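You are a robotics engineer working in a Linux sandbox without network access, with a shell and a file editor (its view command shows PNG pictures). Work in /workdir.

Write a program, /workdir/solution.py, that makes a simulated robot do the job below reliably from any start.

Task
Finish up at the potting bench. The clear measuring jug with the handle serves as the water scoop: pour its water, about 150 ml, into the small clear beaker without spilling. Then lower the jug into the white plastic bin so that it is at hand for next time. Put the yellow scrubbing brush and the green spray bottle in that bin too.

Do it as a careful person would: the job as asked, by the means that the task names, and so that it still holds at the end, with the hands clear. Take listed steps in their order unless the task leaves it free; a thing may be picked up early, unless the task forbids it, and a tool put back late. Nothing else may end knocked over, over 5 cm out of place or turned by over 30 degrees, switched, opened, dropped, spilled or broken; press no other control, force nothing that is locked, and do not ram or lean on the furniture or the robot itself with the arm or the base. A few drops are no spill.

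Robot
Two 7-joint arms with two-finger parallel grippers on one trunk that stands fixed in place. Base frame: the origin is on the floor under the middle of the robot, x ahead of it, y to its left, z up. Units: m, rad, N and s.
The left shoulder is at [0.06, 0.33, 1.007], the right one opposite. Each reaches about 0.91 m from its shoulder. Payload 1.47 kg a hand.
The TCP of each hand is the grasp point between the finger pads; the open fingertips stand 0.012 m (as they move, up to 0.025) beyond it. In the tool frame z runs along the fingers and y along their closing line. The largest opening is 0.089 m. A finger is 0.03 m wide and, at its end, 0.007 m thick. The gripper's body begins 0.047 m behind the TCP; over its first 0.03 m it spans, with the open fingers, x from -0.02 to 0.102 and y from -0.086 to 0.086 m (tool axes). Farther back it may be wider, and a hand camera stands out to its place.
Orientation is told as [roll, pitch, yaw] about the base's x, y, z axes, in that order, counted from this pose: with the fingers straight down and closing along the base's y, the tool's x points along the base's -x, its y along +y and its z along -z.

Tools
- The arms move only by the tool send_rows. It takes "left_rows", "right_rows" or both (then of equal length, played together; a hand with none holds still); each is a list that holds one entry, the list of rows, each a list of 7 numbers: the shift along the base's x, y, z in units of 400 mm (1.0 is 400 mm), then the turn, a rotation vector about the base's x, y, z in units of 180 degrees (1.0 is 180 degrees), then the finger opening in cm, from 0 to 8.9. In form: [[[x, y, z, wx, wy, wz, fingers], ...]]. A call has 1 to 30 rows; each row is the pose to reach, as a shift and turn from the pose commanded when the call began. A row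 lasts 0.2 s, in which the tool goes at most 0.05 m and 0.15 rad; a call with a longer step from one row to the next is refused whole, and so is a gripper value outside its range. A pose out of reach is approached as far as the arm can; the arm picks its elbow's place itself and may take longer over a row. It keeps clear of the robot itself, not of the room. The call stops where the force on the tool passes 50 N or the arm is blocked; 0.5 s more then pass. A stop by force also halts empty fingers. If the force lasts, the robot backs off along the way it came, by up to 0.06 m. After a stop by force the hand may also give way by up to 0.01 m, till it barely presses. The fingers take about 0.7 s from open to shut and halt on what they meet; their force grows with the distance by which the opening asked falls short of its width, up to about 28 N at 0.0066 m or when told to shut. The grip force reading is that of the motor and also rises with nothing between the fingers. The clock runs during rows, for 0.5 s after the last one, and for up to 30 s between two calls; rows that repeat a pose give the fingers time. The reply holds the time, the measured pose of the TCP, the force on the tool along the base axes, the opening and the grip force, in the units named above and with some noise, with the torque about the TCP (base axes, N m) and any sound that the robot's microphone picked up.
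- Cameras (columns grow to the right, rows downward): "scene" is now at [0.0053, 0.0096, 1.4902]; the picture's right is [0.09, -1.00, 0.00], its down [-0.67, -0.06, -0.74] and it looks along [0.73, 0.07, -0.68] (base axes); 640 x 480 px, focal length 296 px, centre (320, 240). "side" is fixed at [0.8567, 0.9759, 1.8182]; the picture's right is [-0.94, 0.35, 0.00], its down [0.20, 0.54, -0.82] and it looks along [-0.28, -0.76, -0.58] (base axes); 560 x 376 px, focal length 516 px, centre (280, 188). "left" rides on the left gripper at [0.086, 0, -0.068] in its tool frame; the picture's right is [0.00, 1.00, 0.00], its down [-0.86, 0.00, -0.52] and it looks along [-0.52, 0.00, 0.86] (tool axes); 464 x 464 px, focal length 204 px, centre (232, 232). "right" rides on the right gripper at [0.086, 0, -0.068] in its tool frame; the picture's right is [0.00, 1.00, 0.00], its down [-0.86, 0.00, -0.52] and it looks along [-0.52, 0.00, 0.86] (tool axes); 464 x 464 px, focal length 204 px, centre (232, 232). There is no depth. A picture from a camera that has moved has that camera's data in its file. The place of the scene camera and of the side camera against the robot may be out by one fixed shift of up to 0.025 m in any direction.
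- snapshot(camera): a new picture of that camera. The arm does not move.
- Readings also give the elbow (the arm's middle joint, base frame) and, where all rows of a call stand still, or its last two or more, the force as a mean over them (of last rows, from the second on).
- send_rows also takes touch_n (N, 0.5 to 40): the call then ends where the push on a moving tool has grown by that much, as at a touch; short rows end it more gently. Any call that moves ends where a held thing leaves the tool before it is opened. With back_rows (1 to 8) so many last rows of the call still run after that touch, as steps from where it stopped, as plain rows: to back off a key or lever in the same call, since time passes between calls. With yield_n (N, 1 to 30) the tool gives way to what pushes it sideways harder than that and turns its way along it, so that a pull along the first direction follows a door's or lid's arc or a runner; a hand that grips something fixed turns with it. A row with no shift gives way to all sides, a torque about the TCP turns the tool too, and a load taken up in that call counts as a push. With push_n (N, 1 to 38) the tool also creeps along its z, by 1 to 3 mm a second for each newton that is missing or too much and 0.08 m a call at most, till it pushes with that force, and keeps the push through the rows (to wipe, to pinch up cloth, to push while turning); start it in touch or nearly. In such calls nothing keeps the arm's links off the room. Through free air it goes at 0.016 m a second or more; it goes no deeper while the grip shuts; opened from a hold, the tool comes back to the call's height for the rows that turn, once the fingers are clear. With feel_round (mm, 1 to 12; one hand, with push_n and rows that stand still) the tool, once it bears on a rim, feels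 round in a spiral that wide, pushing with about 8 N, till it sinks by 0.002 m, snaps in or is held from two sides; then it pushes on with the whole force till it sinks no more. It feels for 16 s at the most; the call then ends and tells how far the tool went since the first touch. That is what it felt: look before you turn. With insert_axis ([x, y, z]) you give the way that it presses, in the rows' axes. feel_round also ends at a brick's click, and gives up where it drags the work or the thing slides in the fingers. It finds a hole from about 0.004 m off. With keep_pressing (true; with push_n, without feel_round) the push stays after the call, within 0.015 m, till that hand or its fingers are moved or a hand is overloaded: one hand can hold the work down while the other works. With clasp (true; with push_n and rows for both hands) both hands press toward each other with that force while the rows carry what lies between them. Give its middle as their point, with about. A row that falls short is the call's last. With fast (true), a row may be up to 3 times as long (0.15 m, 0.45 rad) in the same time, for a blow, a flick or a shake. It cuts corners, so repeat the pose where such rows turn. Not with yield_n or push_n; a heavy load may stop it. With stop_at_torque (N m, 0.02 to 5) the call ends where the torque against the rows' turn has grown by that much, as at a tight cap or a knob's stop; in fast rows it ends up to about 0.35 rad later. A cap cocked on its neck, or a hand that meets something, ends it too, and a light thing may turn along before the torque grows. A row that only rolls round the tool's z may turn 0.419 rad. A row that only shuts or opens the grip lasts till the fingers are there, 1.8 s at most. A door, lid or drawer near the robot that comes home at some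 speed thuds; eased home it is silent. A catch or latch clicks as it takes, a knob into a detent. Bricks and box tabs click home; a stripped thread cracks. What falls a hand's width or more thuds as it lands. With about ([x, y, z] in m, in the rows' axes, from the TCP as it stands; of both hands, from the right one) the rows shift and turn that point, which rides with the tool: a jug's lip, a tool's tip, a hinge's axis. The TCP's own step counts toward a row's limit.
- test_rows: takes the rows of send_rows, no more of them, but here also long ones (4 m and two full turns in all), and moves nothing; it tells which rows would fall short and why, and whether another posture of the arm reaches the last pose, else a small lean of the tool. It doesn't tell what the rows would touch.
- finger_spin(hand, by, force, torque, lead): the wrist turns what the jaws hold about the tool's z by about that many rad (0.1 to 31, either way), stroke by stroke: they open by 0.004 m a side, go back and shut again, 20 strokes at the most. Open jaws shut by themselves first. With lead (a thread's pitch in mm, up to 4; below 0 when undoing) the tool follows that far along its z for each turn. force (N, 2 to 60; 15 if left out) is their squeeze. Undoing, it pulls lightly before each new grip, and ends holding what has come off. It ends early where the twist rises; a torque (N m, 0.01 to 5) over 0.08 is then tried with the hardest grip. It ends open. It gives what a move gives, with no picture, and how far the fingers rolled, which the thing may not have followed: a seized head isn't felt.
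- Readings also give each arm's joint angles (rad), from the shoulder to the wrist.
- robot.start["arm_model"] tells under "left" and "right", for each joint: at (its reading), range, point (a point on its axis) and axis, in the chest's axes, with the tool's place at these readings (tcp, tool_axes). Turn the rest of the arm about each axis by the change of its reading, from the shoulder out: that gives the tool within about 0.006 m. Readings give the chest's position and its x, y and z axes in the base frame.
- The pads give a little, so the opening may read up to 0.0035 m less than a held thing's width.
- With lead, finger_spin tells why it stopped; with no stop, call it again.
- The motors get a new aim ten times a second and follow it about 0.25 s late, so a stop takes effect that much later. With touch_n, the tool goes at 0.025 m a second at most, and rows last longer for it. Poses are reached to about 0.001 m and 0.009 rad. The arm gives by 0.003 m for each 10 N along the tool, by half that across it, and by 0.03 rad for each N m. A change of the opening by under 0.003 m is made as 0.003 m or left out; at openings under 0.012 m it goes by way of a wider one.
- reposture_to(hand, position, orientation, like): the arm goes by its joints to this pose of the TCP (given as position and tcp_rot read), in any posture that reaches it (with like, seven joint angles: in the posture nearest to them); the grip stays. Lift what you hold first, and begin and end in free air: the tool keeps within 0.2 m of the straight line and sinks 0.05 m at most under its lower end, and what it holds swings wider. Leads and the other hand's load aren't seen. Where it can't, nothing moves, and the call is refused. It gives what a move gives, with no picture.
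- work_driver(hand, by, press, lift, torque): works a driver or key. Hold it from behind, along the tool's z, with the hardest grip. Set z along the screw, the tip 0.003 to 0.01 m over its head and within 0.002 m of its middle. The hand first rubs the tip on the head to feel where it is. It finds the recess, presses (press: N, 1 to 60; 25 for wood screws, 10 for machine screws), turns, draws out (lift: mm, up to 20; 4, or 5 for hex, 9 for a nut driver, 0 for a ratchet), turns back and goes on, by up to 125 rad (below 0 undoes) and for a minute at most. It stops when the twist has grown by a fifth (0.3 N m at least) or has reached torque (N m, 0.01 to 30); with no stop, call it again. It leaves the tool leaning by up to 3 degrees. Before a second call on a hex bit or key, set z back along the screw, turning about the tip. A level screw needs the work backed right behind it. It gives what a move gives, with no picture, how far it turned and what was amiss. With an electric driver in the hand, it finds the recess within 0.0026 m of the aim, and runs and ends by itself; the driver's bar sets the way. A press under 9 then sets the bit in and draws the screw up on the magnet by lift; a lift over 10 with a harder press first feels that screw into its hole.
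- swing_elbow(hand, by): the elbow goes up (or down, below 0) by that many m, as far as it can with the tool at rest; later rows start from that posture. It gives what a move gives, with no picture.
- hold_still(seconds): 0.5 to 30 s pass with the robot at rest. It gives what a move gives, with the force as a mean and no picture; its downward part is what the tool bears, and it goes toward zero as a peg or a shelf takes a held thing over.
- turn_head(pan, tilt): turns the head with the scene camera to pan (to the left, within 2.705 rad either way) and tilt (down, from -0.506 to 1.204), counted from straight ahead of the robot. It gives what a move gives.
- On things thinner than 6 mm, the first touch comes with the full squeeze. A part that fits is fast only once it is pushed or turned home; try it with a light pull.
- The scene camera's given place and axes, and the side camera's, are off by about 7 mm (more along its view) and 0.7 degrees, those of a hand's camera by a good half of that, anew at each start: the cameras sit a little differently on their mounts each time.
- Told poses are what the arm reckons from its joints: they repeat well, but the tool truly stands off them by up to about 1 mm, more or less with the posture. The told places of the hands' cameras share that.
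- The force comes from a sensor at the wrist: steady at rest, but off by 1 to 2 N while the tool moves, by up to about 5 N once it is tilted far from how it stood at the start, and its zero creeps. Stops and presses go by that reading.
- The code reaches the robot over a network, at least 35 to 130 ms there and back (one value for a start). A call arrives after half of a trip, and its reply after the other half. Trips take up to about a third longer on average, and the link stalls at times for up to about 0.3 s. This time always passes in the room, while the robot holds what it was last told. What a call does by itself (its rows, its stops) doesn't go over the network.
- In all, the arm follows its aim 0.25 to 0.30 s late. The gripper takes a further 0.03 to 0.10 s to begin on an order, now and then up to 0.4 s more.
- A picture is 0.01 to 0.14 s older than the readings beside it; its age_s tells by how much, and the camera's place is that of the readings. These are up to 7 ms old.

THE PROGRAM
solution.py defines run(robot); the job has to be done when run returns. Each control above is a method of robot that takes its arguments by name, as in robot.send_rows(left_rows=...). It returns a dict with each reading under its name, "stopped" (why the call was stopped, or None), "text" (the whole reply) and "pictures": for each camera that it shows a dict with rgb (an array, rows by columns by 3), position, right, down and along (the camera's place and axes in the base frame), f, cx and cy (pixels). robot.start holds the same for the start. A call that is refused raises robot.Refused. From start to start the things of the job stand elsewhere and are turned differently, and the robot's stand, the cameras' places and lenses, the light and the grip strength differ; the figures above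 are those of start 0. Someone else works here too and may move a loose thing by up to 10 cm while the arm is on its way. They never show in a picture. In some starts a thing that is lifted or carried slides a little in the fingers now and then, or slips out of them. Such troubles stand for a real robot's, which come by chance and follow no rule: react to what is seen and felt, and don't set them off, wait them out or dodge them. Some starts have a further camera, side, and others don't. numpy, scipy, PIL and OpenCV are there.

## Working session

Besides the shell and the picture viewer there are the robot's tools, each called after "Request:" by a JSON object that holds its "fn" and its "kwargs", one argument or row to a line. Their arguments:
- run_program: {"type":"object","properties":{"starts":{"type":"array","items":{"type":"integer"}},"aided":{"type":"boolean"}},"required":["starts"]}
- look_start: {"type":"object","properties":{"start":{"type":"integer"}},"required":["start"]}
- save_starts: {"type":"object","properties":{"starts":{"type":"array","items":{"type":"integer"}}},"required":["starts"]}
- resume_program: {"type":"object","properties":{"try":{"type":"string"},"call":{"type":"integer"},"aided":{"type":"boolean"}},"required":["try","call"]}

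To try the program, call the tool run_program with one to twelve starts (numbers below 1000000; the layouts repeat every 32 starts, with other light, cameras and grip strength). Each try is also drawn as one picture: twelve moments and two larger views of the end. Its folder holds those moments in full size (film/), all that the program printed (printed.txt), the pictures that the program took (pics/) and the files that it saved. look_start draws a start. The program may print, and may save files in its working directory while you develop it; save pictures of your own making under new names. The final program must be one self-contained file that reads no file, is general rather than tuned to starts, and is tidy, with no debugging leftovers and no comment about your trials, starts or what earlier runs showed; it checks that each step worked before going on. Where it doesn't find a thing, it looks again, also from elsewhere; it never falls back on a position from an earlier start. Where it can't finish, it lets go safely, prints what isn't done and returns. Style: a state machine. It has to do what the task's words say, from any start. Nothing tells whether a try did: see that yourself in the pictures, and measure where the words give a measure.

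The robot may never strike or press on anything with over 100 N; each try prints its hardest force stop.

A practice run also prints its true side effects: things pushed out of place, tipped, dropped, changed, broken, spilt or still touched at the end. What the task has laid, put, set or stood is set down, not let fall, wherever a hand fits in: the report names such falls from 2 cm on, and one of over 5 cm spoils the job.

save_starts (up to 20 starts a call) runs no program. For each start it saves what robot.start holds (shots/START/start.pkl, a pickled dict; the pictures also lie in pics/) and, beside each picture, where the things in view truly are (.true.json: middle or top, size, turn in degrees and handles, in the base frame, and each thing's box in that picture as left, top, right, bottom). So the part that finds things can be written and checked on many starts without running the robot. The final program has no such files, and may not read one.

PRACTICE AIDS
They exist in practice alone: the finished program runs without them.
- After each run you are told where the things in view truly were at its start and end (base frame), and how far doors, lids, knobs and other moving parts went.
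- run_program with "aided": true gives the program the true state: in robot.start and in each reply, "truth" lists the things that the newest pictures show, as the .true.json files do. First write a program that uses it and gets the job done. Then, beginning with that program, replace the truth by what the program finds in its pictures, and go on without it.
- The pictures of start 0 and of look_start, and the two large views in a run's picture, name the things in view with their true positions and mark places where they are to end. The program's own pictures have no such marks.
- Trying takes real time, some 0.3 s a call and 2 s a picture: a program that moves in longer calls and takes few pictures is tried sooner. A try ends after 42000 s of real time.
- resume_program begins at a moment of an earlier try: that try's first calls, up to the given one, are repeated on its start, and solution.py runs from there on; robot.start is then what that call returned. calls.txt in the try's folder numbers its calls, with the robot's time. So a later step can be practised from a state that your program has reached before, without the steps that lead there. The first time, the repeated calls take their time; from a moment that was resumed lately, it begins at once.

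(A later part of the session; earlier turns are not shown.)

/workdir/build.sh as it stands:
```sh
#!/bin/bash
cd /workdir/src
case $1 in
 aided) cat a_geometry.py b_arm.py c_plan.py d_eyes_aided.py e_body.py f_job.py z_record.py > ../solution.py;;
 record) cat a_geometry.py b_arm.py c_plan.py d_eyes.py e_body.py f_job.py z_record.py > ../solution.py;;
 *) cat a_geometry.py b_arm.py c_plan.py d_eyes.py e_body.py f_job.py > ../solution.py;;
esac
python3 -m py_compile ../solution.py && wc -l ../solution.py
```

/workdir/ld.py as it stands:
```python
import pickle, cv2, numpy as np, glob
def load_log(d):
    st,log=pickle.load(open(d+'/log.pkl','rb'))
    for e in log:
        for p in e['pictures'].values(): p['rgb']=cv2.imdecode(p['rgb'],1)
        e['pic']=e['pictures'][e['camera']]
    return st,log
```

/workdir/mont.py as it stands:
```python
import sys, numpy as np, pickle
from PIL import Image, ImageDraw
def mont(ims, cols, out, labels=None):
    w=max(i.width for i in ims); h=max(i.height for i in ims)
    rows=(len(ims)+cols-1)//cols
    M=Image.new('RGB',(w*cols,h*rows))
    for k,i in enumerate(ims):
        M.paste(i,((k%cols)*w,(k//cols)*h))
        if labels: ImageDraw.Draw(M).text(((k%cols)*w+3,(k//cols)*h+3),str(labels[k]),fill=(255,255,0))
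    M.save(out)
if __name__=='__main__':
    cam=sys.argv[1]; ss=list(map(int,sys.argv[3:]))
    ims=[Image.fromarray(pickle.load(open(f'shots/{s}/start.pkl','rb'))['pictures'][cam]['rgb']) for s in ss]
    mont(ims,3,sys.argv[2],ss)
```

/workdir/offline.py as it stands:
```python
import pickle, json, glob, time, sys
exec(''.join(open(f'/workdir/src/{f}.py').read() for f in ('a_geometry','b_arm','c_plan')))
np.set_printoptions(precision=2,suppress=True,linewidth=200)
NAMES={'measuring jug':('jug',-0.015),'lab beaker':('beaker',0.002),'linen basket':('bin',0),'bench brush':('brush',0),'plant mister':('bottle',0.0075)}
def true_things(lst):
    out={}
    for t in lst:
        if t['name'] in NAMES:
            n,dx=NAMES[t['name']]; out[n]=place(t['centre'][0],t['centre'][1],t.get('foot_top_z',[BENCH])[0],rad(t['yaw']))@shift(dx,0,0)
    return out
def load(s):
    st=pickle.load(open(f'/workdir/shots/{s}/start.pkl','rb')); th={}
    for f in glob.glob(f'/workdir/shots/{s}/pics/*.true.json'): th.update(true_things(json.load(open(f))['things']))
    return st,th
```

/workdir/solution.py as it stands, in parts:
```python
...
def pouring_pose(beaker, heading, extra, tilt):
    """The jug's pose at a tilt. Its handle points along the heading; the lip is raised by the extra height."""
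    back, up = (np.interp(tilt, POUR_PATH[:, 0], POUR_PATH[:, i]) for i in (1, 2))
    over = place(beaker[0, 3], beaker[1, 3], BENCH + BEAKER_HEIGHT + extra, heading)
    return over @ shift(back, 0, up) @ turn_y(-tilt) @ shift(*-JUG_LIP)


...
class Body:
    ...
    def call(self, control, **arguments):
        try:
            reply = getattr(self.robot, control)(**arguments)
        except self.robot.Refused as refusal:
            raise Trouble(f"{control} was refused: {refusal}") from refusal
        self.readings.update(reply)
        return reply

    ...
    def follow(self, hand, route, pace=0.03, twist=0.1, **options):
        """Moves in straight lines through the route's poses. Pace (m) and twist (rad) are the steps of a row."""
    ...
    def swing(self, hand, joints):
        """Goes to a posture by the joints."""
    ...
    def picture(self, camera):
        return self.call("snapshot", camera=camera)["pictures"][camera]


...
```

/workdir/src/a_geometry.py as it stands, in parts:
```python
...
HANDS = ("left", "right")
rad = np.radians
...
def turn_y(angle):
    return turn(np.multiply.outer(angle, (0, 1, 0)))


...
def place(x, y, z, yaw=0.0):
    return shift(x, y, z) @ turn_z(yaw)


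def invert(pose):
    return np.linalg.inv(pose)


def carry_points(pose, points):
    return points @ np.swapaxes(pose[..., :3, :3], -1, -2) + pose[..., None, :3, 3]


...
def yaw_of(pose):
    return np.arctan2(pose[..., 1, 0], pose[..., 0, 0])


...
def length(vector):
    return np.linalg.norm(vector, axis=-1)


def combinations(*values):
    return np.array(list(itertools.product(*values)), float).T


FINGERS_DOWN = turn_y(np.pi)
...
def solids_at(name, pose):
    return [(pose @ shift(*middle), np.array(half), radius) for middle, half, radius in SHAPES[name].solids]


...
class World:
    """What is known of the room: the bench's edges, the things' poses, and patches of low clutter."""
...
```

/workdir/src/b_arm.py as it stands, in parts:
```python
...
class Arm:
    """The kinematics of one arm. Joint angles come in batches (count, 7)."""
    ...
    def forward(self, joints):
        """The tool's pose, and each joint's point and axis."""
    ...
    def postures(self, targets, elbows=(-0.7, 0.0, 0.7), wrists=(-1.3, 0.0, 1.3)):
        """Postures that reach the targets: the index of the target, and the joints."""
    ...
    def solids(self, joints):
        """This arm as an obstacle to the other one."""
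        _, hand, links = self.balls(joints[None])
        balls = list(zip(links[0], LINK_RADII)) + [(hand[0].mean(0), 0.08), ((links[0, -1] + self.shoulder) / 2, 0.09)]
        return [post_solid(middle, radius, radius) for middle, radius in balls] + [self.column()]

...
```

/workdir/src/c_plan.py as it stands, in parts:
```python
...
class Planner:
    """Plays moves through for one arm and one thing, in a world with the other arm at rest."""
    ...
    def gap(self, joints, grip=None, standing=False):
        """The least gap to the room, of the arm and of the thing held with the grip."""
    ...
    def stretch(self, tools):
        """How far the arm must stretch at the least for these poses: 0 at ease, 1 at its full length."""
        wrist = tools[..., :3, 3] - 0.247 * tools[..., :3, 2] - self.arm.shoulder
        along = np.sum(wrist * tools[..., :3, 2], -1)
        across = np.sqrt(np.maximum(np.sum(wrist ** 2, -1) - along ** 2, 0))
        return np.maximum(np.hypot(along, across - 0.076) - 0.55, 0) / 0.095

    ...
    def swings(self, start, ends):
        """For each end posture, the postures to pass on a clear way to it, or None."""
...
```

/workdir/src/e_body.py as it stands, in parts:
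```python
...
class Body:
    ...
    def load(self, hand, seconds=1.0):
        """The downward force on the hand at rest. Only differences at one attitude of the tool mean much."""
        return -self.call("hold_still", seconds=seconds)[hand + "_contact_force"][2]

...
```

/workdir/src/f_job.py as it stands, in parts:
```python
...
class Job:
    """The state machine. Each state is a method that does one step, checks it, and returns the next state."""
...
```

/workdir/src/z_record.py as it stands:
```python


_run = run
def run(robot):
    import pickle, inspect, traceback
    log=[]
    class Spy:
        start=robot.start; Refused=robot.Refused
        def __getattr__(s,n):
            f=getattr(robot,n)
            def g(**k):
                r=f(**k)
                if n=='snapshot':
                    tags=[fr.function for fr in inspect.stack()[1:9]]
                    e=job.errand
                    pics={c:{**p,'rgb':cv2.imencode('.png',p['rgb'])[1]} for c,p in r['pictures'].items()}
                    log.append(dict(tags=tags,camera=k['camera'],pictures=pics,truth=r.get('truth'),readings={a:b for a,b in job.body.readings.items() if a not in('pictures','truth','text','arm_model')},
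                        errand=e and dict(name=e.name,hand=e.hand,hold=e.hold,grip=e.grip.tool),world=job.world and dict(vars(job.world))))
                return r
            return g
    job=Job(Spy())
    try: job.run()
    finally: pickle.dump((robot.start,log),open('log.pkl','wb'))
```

```bash
cd /workdir && export OMP_NUM_THREADS=1 && sed -n 1,70p runs/009_start0/calls.txt | tr '\n' ';' && ls runs/009_start0/film runs/009_start0/pics | head -80 && python3 -c "
from ld import *
from mont import mont
from PIL import Image
st,log=load_log('runs/009_start0')
ims=[];lab=[]
for i,e in enumerate(log):
    if 'pour' in e['tags']:
        print(i,e['tags'][:4],e['readings']['time_s'],[ (t['name'],{k:v for k,v in t.items() if k not in('name','size','box')}) for t in e['truth'] if t['name'] in('lab beaker',)])
        ims.append(Image.fromarray(e['pic']['rgb'][0:300,60:400]).resize((510,450),Image.BICUBIC));lab.append(i)
mont(ims,4,'v/pour0.png',lab)
"
```

```text
1 1.2 s turn_head;2 4.5 s reposture_to;3 7.9 s reposture_to;4 8.0 s snapshot;5 8.2 s snapshot;6 8.3 s snapshot;7 17.2 s reposture_to;8 19.2 s reposture_to;9 20.5 s send_rows;10 21.6 s hold_still;11 21.7 s snapshot;12 23.3 s send_rows;13 23.4 s snapshot;14 24.3 s send_rows;15 27.4 s send_rows;16 29.0 s hold_still;17 30.3 s send_rows;18 31.4 s hold_still;19 31.5 s snapshot;20 33.0 s send_rows;21 34.6 s hold_still;22 34.7 s snapshot;23 40.3 s send_rows;24 44.0 s send_rows;25 45.6 s hold_still;26 45.7 s snapshot;27 48.5 s send_rows;28 48.6 s snapshot;29 50.5 s send_rows;30 50.8 s snapshot;31 55.7 s send_rows;32 55.8 s snapshot;33 59.3 s send_rows;34 59.4 s snapshot;35 63.9 s send_rows;36 64.0 s snapshot;37 69.9 s send_rows;38 73.0 s hold_still;39 73.1 s snapshot;40 77.9 s send_rows;41 79.5 s hold_still;42 79.7 s snapshot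;43 94.0 s send_rows;44 94.1 s snapshot;45 94.2 s snapshot;46 96.1 s send_rows;47 96.2 s snapshot;48 97.5 s send_rows;49 100.4 s send_rows;50 101.7 s send_rows;51 102.8 s hold_still;52 104.9 s send_rows;53 105.0 s snapshot;54 107.1 s reposture_to;55 109.2 s reposture_to;56 109.3 s snapshot;57 109.4 s snapshot;58 109.5 s snapshot;59 115.4 s reposture_to;60 117.5 s reposture_to;61 118.6 s send_rows;62 119.7 s hold_still;63 120.1 s snapshot;64 121.6 s send_rows;65 121.7 s snapshot;66 122.5 s send_rows;67 125.9 s send_rows;68 127.5 s hold_still;69 128.8 s send_rows;70 129.9 s hold_still;runs/009_start0/film:
00_0s.png
01_17s.png
02_29s.png
03_46s.png
04_59s.png
05_94s.png
06_107s.png
07_122s.png
08_141s.png
09_166s.png
10_187s.png
11_202s.png

runs/009_start0/pics:
000_left.json
000_left.png
000_right.json
000_right.png
000_scene.json
000_scene.png
000_side.json
000_side.png
005_scene.json
005_scene.png
006_left.json
006_left.png
007_right.json
007_right.png
013_right.json
013_right.png
016_right.json
016_right.png
023_right.json
023_right.png
027_right.json
027_right.png
033_right.json
033_right.png
035_right.json
035_right.png
037_right.json
037_right.png
040_right.json
040_right.png
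043_right.json
043_right.png
045_right.json
045_right.png
049_right.json
049_right.png
053_right.json
053_right.png
056_right.json
056_right.png
057_right.json
057_right.png
059_right.json
059_right.png
066_right.json
066_right.png
070_scene.json
070_scene.png
071_left.json
071_left.png
072_right.json
072_right.png
078_right.json
078_right.png
081_right.json
081_right.png
088_right.json
088_right.png
091_right.json
091_right.png
094_right.json
094_right.png
095_right.json
095_right.png
097_right.json
7 ['call', 'picture', 'look', 'check_hold'] 45.6 [('lab beaker', {'centre': [0.462, -0.09, 0.947], 'yaw': 174.0, 'tilt': 0, 'foot_top_z': [0.9, 0.995]})]
8 ['call', 'picture', 'look', 'check_hold'] 48.5 [('lab beaker', {'centre': [0.462, -0.09, 0.947], 'yaw': 174.0, 'tilt': 0, 'foot_top_z': [0.9, 0.995]})]
9 ['call', 'picture', 'look', 'check_hold'] 50.5 [('lab beaker', {'centre': [0.462, -0.09, 0.947], 'yaw': 174.0, 'tilt': 0, 'foot_top_z': [0.9, 0.995]})]
10 ['call', 'picture', 'look', 'check_hold'] 55.7 [('lab beaker', {'centre': [0.462, -0.09, 0.947], 'yaw': 174.0, 'tilt': 0, 'foot_top_z': [0.9, 0.995]})]
11 ['call', 'picture', 'look', 'check_hold'] 59.3 [('lab beaker', {'centre': [0.462, -0.09, 0.947], 'yaw': 174.0, 'tilt': 0, 'foot_top_z': [0.9, 0.995]})]
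12 ['call', 'picture', 'look', 'check_hold'] 63.9 [('lab beaker', {'centre': [0.462, -0.09, 0.947], 'yaw': 174.0, 'tilt': 0, 'foot_top_z': [0.9, 0.995]})]
13 ['call', 'picture', 'look', 'check_hold'] 73.0 [('lab beaker', {'centre': [0.462, -0.09, 0.947], 'yaw': 174.0, 'tilt': 0, 'foot_top_z': [0.9, 0.995]})]
14 ['call', 'picture', 'look', 'check_hold'] 79.5 [('lab beaker', {'centre': [0.462, -0.09, 0.947], 'yaw': 174.0, 'tilt': 0, 'foot_top_z': [0.9, 0.995]})]
```

View /workdir/v/pour0.png

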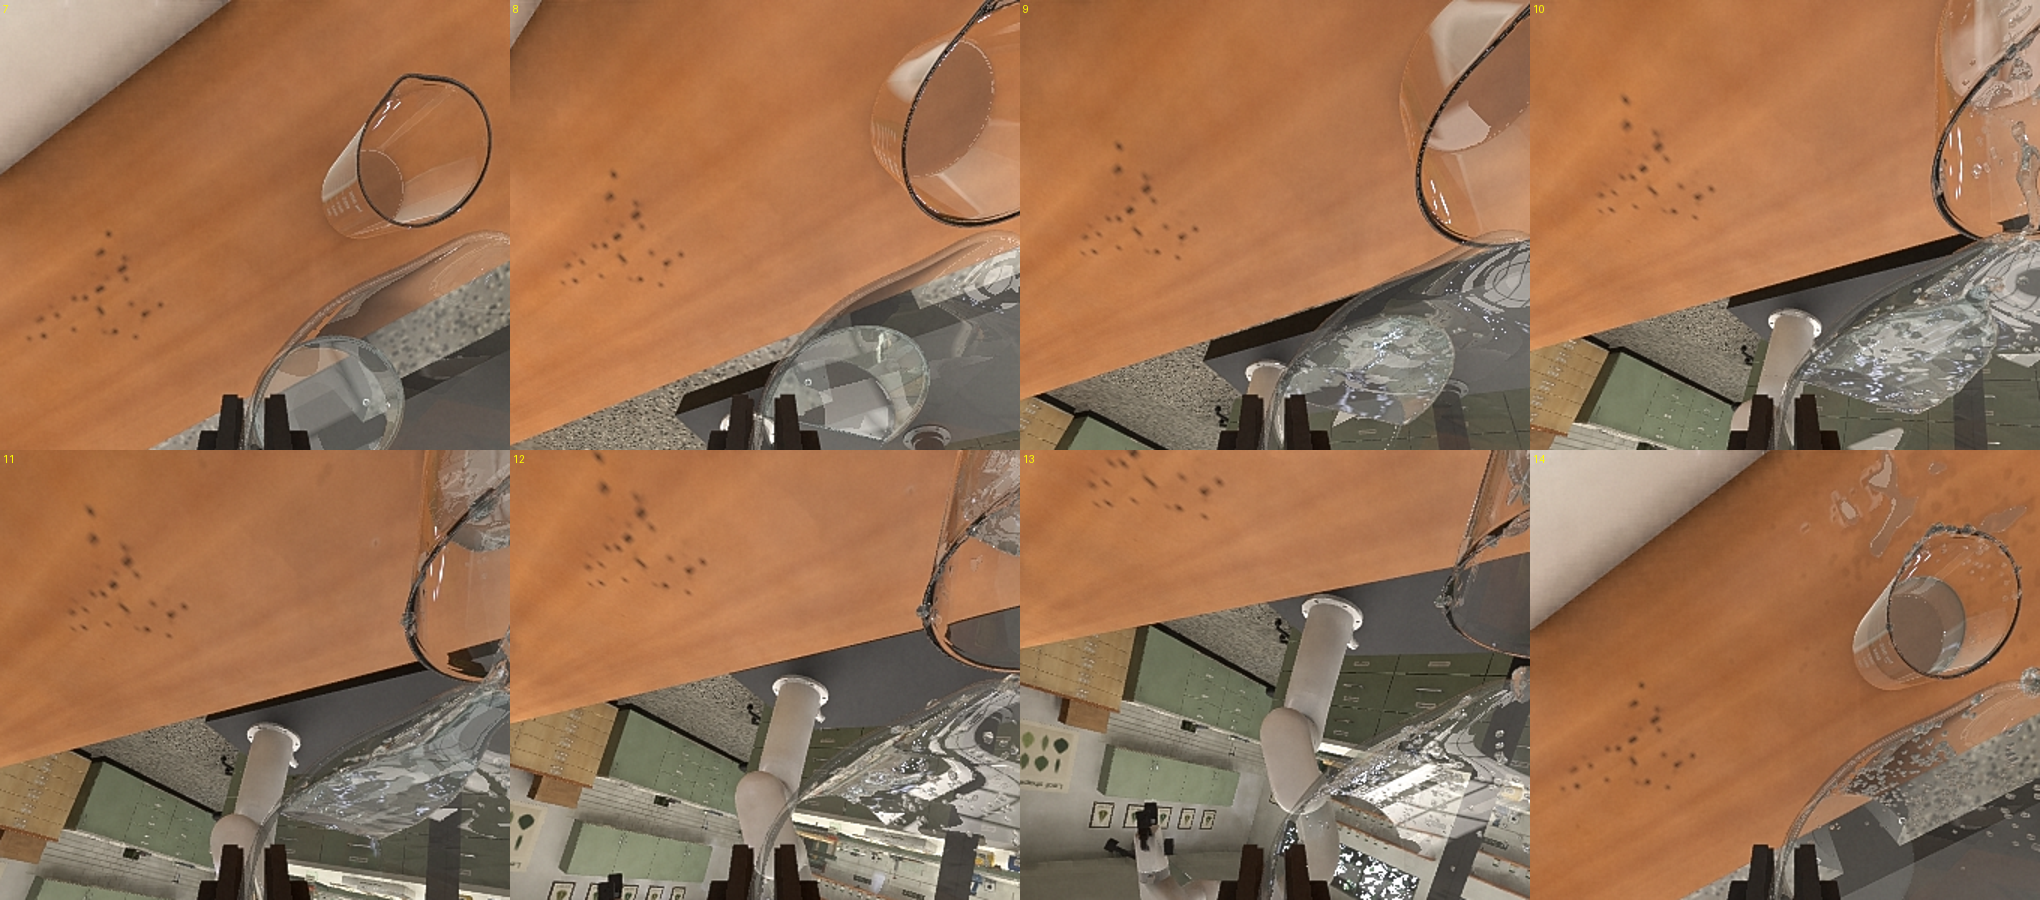

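```bash
cd /workdir && export OMP_NUM_THREADS=1 && cat > probe_head.py <<'EOF'
import pickle, sys
def mkjob(robot, s):
    st=pickle.load(open(f'/workdir/shots/{s}/start.pkl','rb'))
    class R:
        start={**st,**robot.start}; Refused=robot.Refused
        def __getattr__(s,n): return getattr(robot,n)
    return Job(R())
EOF
python3 - <<'EOF'
from ld import *
st,log=load_log('runs/009_start0')
e=log[7]
print(e['errand']); print({k:v[:3,3] for k,v in e['world']['things'].items()}); print({k:v for k,v in e['readings'].items()})
EOF
```

```text
{'name': 'jug', 'hand': 'right', 'hold': array([[-0.77830163, -0.25783416, -0.57251037,  0.01822449],
       [-0.26029925,  0.96225019, -0.07949139, -0.05360987],
       [ 0.5713938 ,  0.08715574, -0.81603492,  0.12960365],
       [ 0.        ,  0.        ,  0.        ,  1.        ]]), 'grip': array([[-0.77830163, -0.25783416, -0.57251037,  0.01822449],
       [-0.26029925,  0.96225019, -0.07949139, -0.05360987],
       [ 0.5713938 ,  0.08715574, -0.81603492,  0.12960365],
       [ 0.        ,  0.        ,  0.        ,  1.        ]])}
{'jug': array([0.43281678, 0.28413525, 0.9       ]), 'beaker': array([ 0.46001096, -0.08979094,  0.9       ]), 'bin': array([ 0.769, -0.006,  0.9  ]), 'brush': array([ 0.671, -0.313,  0.9  ]), 'bottle': array([0.664 , 0.3185, 0.9   ])}
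{'stopped': None, 'time_s': 45.6, 'left_position': [0.2002, 0.6202, 1.2697], 'left_tcp_rot': [0.0, 0.3, -2.543], 'left_contact_force': [0.0, 0.3, -0.1], 'left_moment': [-0.05, -0.01, -0.02], 'left_width': 0.0888, 'left_grasp_force': 0.1, 'left_joint angles': [-1.15, -0.525, -0.063, 1.712, 0.14, 1.703, -0.574], 'left_elbow': [0.0149, 0.239, 1.287], 'right_position': [0.4, 0.0464, 1.0974], 'right_tcp_rot': [0.0, 0.274, 2.632], 'right_contact_force': [0.1, 0.1, -3.1], 'right_moment': [0.09, -0.13, 0.0], 'right_width': 0.0076, 'right_grasp_force': 28.2, 'right_joint angles': [1.096, 0.066, -0.14, 1.62, -0.265, 1.431, 1.501], 'right_elbow': [0.0991, -0.2699, 1.296], 'chest position': [-0.0001, -0.0001, 1.0069], 'chest axes': [[1.0, 0.0, 0.0], [0.0, 1.0, 0.0], [0.0, 0.0, 1.0]], 'head pan, tilt': [0.0, 0.719], 'taken': '', 'left_mean force': [-0.04, 0.38, 0.0], 'right_mean force': [0.13, 0.09, -3.11], "right joints allow a turn about the tool's z of": [1.571, -4.538]}
```

```bash
cd /workdir && export OMP_NUM_THREADS=1 && cat > watch.py <<'EOF'
from offline import *
from ld import *
st,log=load_log('runs/009_start0')
arms={h:Arm(st,h) for h in HANDS}
w=World(**log[7]['world'])
R=arms['right']; hold=log[7]['errand']['hold']
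js=[np.array(log[i]['readings']['right_joint angles']) for i in range(7,14)]
jug=R.forward(js[0][None])[0][0]@invert(hold); print(jug, np.degrees(yaw_of(jug)))
sol=sum([R.solids(j)+solids_at('jug',R.forward(j[None])[0][0]@invert(hold)) for j in js],[])
w.things.pop('jug')
p=Planner(arms['left'],w,sol)
h=yaw_of(jug); B=w.things['beaker'][:3,3]+(0,0,0.1)
x,y,z,yaw,lean=combinations(np.arange(0.25,0.75,0.03),np.arange(-0.3,0.25,0.03),(0.97,1.03,1.09),rad(np.arange(0,360,30)),rad([0,20,40,60]))
T=place(x,y,z,yaw)@turn_y(-lean)@FINGERS_DOWN
cam=carry_points(T,np.array([[0.086,0,-0.068]]))[:,0]; al=T[:,:3,:3]@np.array([-0.52,0,0.86])
d=B-cam; dist=length(d); d/=dist[:,None]
cost=10*dist+6*np.abs(d@[np.cos(h),np.sin(h),0])+3*np.abs(d[:,2])+np.where((d*al).sum(1)>0.85,0,100)+np.where(p.stretch(T)<1,0,100)
o=np.argsort(cost)[:1500]
i,j=arms['left'].postures(T[o]); g=p.gap(j)>0.025
i,j=i[g],j[g]; k=np.argsort(cost[o][i])[:10]
ways=p.swings(np.array(log[7]['readings']['left_joint angles']),j[k])
for kk,wy in zip(k,ways): print(cost[o][i[kk]],cam[o][i[kk]],dist[o][i[kk]],d[o][i[kk]],np.round(j[kk],3).tolist(),None if wy is None else len(wy))
EOF
python3 watch.py
```

```text
[[-0.66 -0.71  0.24  0.34]
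 [ 0.67 -0.71 -0.24  0.03]
 [ 0.34  0.01  0.94  0.97]
 [ 0.    0.    0.    1.  ]] 134.8608003436818
3.557602402573817 [0.66 0.12 1.05] 0.293433708054627 [-0.68 -0.71 -0.17] [0.077, 0.812, 0.157, 0.824, 0.895, 1.825, 1.349] None
3.557602402573817 [0.66 0.12 1.05] 0.293433708054627 [-0.68 -0.71 -0.17] [-0.236, 0.948, 0.946, 0.869, 0.327, 1.657, 1.536] None
3.557602402573817 [0.66 0.12 1.05] 0.293433708054627 [-0.68 -0.71 -0.17] [0.337, 0.852, -0.479, 0.794, 1.332, 2.008, 1.277] None
4.083901296638992 [0.66 0.12 1.09] 0.3091405248951538 [-0.66 -0.69 -0.28] [0.196, 0.761, 0.095, 0.735, 0.625, 1.799, 1.416] None
4.083901296638992 [0.66 0.12 1.09] 0.3091405248951538 [-0.66 -0.69 -0.28] [-0.101, 0.865, 0.871, 0.766, 0.077, 1.707, 1.607] None
4.138472355189662 [0.66 0.15 1.05] 0.3154126553403648 [-0.64 -0.75 -0.16] [-0.301, 0.928, 0.946, 0.904, 0.337, 1.688, 1.506] None
4.138472355189662 [0.66 0.15 1.05] 0.3154126553403648 [-0.64 -0.75 -0.16] [0.031, 0.787, 0.146, 0.858, 0.892, 1.862, 1.312] 2
4.138472355189662 [0.66 0.15 1.05] 0.3154126553403648 [-0.64 -0.75 -0.16] [-0.243, 0.879, 0.783, 0.895, 0.462, 1.716, 1.455] None
4.138472355189662 [0.66 0.15 1.05] 0.3154126553403648 [-0.64 -0.75 -0.16] [0.251, 0.811, -0.357, 0.833, 1.221, 2.005, 1.247] 2
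4.138472355189662 [0.66 0.15 1.05] 0.3154126553403648 [-0.64 -0.75 -0.16] [0.304, 0.83, -0.492, 0.829, 1.314, 2.048, 1.236] 2
```

```bash
cd /workdir && cat > p_pour.py <<'EOF'
def run(robot):
    job=mkjob(robot,0); b=job.body
    hold=np.array([[-0.77830163, -0.25783416, -0.57251037,  0.01822449],[-0.26029925,  0.96225019, -0.07949139, -0.05360987],[ 0.5713938 ,  0.08715574, -0.81603492,  0.12960365],[0,0,0,1]])
    b.fingers['right']=0.0
    j=np.array([0.031, 0.787, 0.146, 0.858, 0.892, 1.862, 1.312])
    b.swing('left',j-np.array([0,.45,0,0,0,0,0])); b.swing('left',j)
    B=place(0.46001,-0.08979,0.9)
    def tip(d,tw): b.follow('right',pouring_pose(B,rad(135),0.0,rad(d))@hold,pace=0.015,twist=tw)
    tip([30,45,52,56],0.04)
    for d in (58,60,62,64,66,68,70,72,74,77,80,83,86,90,95):
        tip([d],0.01); b.picture('left'); print(d,b.readings['time_s'],b.readings['right_contact_force'])
    b.call('hold_still',seconds=2)
    tip([80,60,45,20],0.08); b.picture('left'); b.picture('right')
EOF
./build.sh aided >/dev/null; cat src/{a_geometry,b_arm,c_plan,d_eyes_aided,e_body,f_job}.py probe_head.py p_pour.py > solution.py
```

```text
(no output)
```

Request:
{"fn": "resume_program", "kwargs": {
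  "try": "009_start0",
  "call": 25,
  "aided": true
}}

```text
start 0: the program ran to its end; ended at 89 s after 37 calls; force stops 0; side effects: lab jug is still touched; picture: runs/010_start0/film.png
truly, at the start (base frame, m): measuring jug middle [0.424, 0.272, 0.972], turned -126.0 degrees; lab beaker middle [0.462, -0.09, 0.947], turned 174.0 degrees; linen basket middle [0.769, -0.006, 0.95], turned 2.0 degrees; bench brush middle [0.671, -0.313, 0.942], turned 8.0 degrees; plant mister middle [0.664, 0.326, 1.012], turned -90.0 degrees; plant mister trigger middle [0.664, 0.357, 1.08], turned to -0.0 degrees (shut 0.0, open 20.0)
truly, at the end (base frame, m): measuring jug middle [0.351, 0.019, 1.045], turned 137.0 degrees; lab beaker middle [0.462, -0.09, 0.947], turned 174.0 degrees; linen basket middle [0.769, -0.006, 0.95], turned 2.0 degrees; bench brush middle [0.671, -0.313, 0.942], turned 8.0 degrees; plant mister middle [0.664, 0.326, 1.012], turned -90.0 degrees; plant mister trigger middle [0.664, 0.357, 1.08], turned to -0.0 degrees (shut 0.0, open 20.0)
truly, parts that move: plant mister trigger turns from 0 (shut) to 20 (open) degrees: -0 at the start, -0 to -0 on the way, -0 at the end
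58 55.8 [0.0, -0.3, -2.9]
60 57.6 [0.0, -0.5, -2.9]
62 59.2 [0.0, -0.4, -2.9]
64 60.8 [0.2, -0.4, -2.8]
66 62.3 [0.1, -0.3, -2.9]
68 63.9 [0.0, -0.3, -2.9]
70 65.5 [0.0, -0.6, -2.7]
72 67.1 [-0.1, -0.5, -2.7]
74 68.6 [-0.1, -0.6, -2.4]
77 70.6 [-0.6, -0.6, -1.9]
80 72.7 [0.0, -0.6, -1.9]
83 74.5 [-0.2, -0.6, -1.7]
86 76.4 [0.0, -0.7, -1.4]
90 78.8 [0.1, -0.9, -1.4]
95 81.4 [0.2, -0.7, -1.1]
```

```bash
cd /workdir; ls runs/010_start0/pics | grep -c png; python3 - <<'EOF'
import glob
from mont import mont
from PIL import Image
fs=sorted(glob.glob('runs/010_start0/pics/*left.png'))
print(fs)
Image.open(fs[-5]).save('v/a.png')
EOF
```

```text
17
['runs/010_start0/pics/039_left.png', 'runs/010_start0/pics/041_left.png', 'runs/010_start0/pics/043_left.png', 'runs/010_start0/pics/046_left.png', 'runs/010_start0/pics/048_left.png', 'runs/010_start0/pics/050_left.png', 'runs/010_start0/pics/052_left.png', 'runs/010_start0/pics/055_left.png', 'runs/010_start0/pics/057_left.png', 'runs/010_start0/pics/059_left.png', 'runs/010_start0/pics/062_left.png', 'runs/010_start0/pics/064_left.png', 'runs/010_start0/pics/066_left.png', 'runs/010_start0/pics/069_left.png', 'runs/010_start0/pics/071_left.png', 'runs/010_start0/pics/075_left.png']
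```

View /workdir/v/a.png

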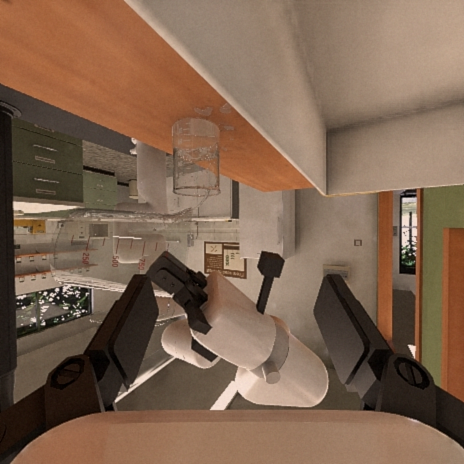

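```bash
cd /workdir && ls -la --time-style=full-iso runs/010_start0/pics | head -50 | awk '{print $7,$9}' | tr '\n' ' '; python3 - <<'EOF'
import glob
from mont import mont
from PIL import Image
fs=sorted(glob.glob('runs/010_start0/pics/*left.png'))
ims=[Image.open(f).crop((130,90,260,240)).rotate(180).resize((455,525),Image.BICUBIC) for f in fs]
lab=[58,60,62,64,66,68,70,72,74,77,80,83,86,90,95,20]
mont(ims[3:15],4,'v/a.png',lab[3:15])
EOF
```

```text
  23:09:15.191484092 . 23:10:06.744725194 .. 00:00:00.000000000 039_left.json 00:00:00.000000000 039_left.png 00:00:00.000000000 041_left.json 00:00:00.000000000 041_left.png 00:00:00.000000000 043_left.json 00:00:00.000000000 043_left.png 00:00:00.000000000 046_left.json 00:00:00.000000000 046_left.png 00:00:00.000000000 048_left.json 00:00:00.000000000 048_left.png 00:00:00.000000000 050_left.json 00:00:00.000000000 050_left.png 00:00:00.000000000 052_left.json 00:00:00.000000000 052_left.png 00:00:00.000000000 055_left.json 00:00:00.000000000 055_left.png 00:00:00.000000000 057_left.json 00:00:00.000000000 057_left.png 00:00:00.000000000 059_left.json 00:00:00.000000000 059_left.png 00:00:00.000000000 062_left.json 00:00:00.000000000 062_left.png 00:00:00.000000000 064_left.json 00:00:00.000000000 064_left.png 00:00:00.000000000 066_left.json 00:00:00.000000000 066_left.png 00:00:00.000000000 069_left.json 00:00:00.000000000 069_left.png 00:00:00.000000000 071_left.json 00:00:00.000000000 071_left.png 00:00:00.000000000 075_left.json 00:00:00.000000000 075_left.png 00:00:00.000000000 076_right.json 00:00:00.000000000 076_right.png 
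```

View /workdir/v/a.png

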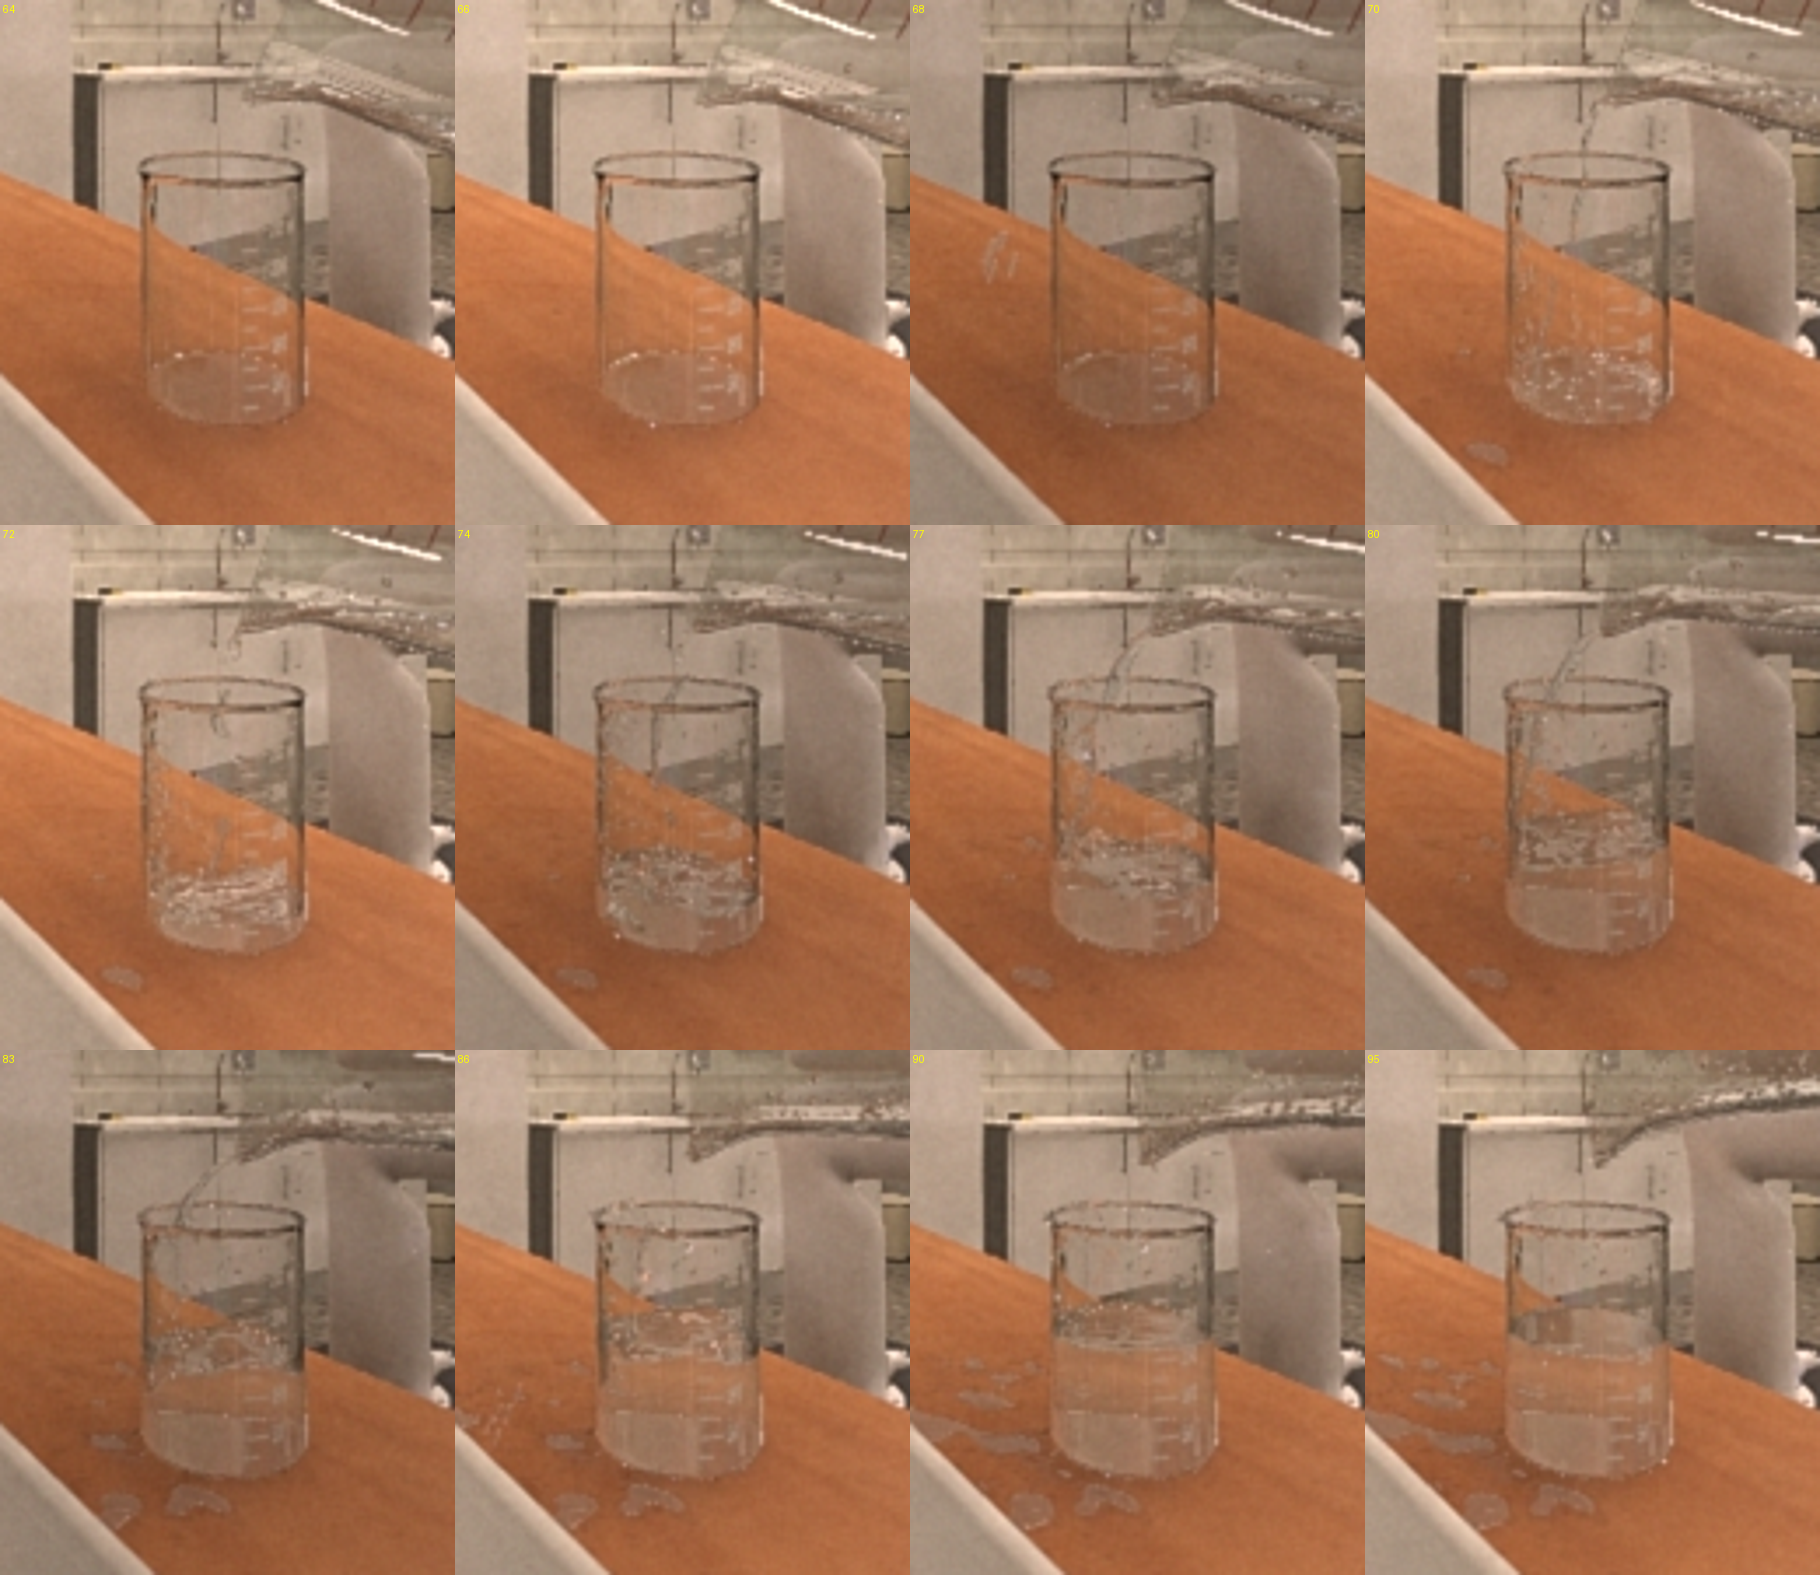

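```bash
cd /workdir && export OMP_NUM_THREADS=1 && python3 - <<'EOF'
from ld import *
from mont import mont
from PIL import Image
ims=[]
for d in ('009_start0','009_start18'):
    st,log=load_log('runs/'+d)
    ims+=[Image.fromarray(e['pic']['rgb']) for e in log[:3]]
    print({k:v for k,v in log[1]['pic'].items() if k!='rgb'})
    print(log[0]['truth'])
mont(ims,3,'v/a.png')
EOF
```

```text
{'position': array([0.4409, 0.3176, 1.371 ]), 'right': array([-0.2961, -0.9551,  0.0038]), 'down': array([-0.9541,  0.2959,  0.0466]), 'along': array([-0.0456,  0.0101, -0.9989]), 'f': 203.6, 'cx': 232.0, 'cy': 232.0, 'age_s': 0.029}
[{'name': 'measuring jug', 'centre': [0.424, 0.272, 0.972], 'size': [0.173, 0.12, 0.145], 'yaw': -126.0, 'tilt': 0, 'foot_top_z': [0.9, 1.045], 'handles': [[0.377, 0.207, 0.98]]}, {'name': 'lab beaker', 'centre': [0.462, -0.09, 0.947], 'size': [0.075, 0.071, 0.095], 'yaw': 174.0, 'tilt': 0, 'foot_top_z': [0.9, 0.995]}, {'name': 'linen basket', 'centre': [0.769, -0.006, 0.95], 'size': [0.3, 0.36, 0.1], 'yaw': 2.0, 'tilt': 0, 'foot_top_z': [0.9, 1.0]}, {'name': 'bench brush', 'centre': [0.671, -0.313, 0.942], 'size': [0.163, 0.063, 0.084], 'yaw': 8.0, 'tilt': 0, 'foot_top_z': [0.9, 0.984], 'handles': [[0.661, -0.315, 0.975]]}, {'name': 'plant mister', 'centre': [0.664, 0.326, 1.012], 'size': [0.099, 0.052, 0.225], 'yaw': -90.0, 'tilt': 0, 'foot_top_z': [0.9, 1.125]}, {'name': 'plant mister trigger', 'centre': [0.664, 0.357, 1.08], 'handles': [[0.664, 0.364, 1.075]], 'moves': 'turns', 'axis': [-1.0, 0.01, 0.0], 'pivot': [0.664, 0.353, 1.103], 'now': -0.0, 'shut_open': [0.0, 20.0]}]
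{'position': array([0.4408, 0.3176, 1.371 ]), 'right': array([-0.2987, -0.9544,  0.0028]), 'down': array([-0.9535,  0.2985,  0.0401]), 'along': array([-0.0391,  0.0093, -0.9992]), 'f': 203.6, 'cx': 232.0, 'cy': 232.0, 'age_s': 0.019}
[{'name': 'measuring jug', 'centre': [0.55, 0.173, 0.972], 'size': [0.173, 0.12, 0.145], 'yaw': 121.0, 'tilt': 0, 'foot_top_z': [0.9, 1.045], 'handles': [[0.508, 0.242, 0.98]]}, {'name': 'lab beaker', 'centre': [0.407, -0.198, 0.947], 'size': [0.075, 0.071, 0.095], 'yaw': 178.0, 'tilt': 0, 'foot_top_z': [0.9, 0.995]}, {'name': 'linen basket', 'centre': [0.74, -0.115, 0.95], 'size': [0.3, 0.36, 0.1], 'yaw': 84.0, 'tilt': 0, 'foot_top_z': [0.9, 1.0]}, {'name': 'bench brush', 'centre': [0.451, -0.386, 0.942], 'size': [0.163, 0.063, 0.084], 'yaw': 146.0, 'tilt': 0, 'foot_top_z': [0.9, 0.984], 'handles': [[0.459, -0.391, 0.975]]}, {'name': 'plant mister', 'centre': [0.877, 0.29, 1.012], 'size': [0.099, 0.052, 0.225], 'yaw': 90.0, 'tilt': 0, 'foot_top_z': [0.9, 1.125]}]
```

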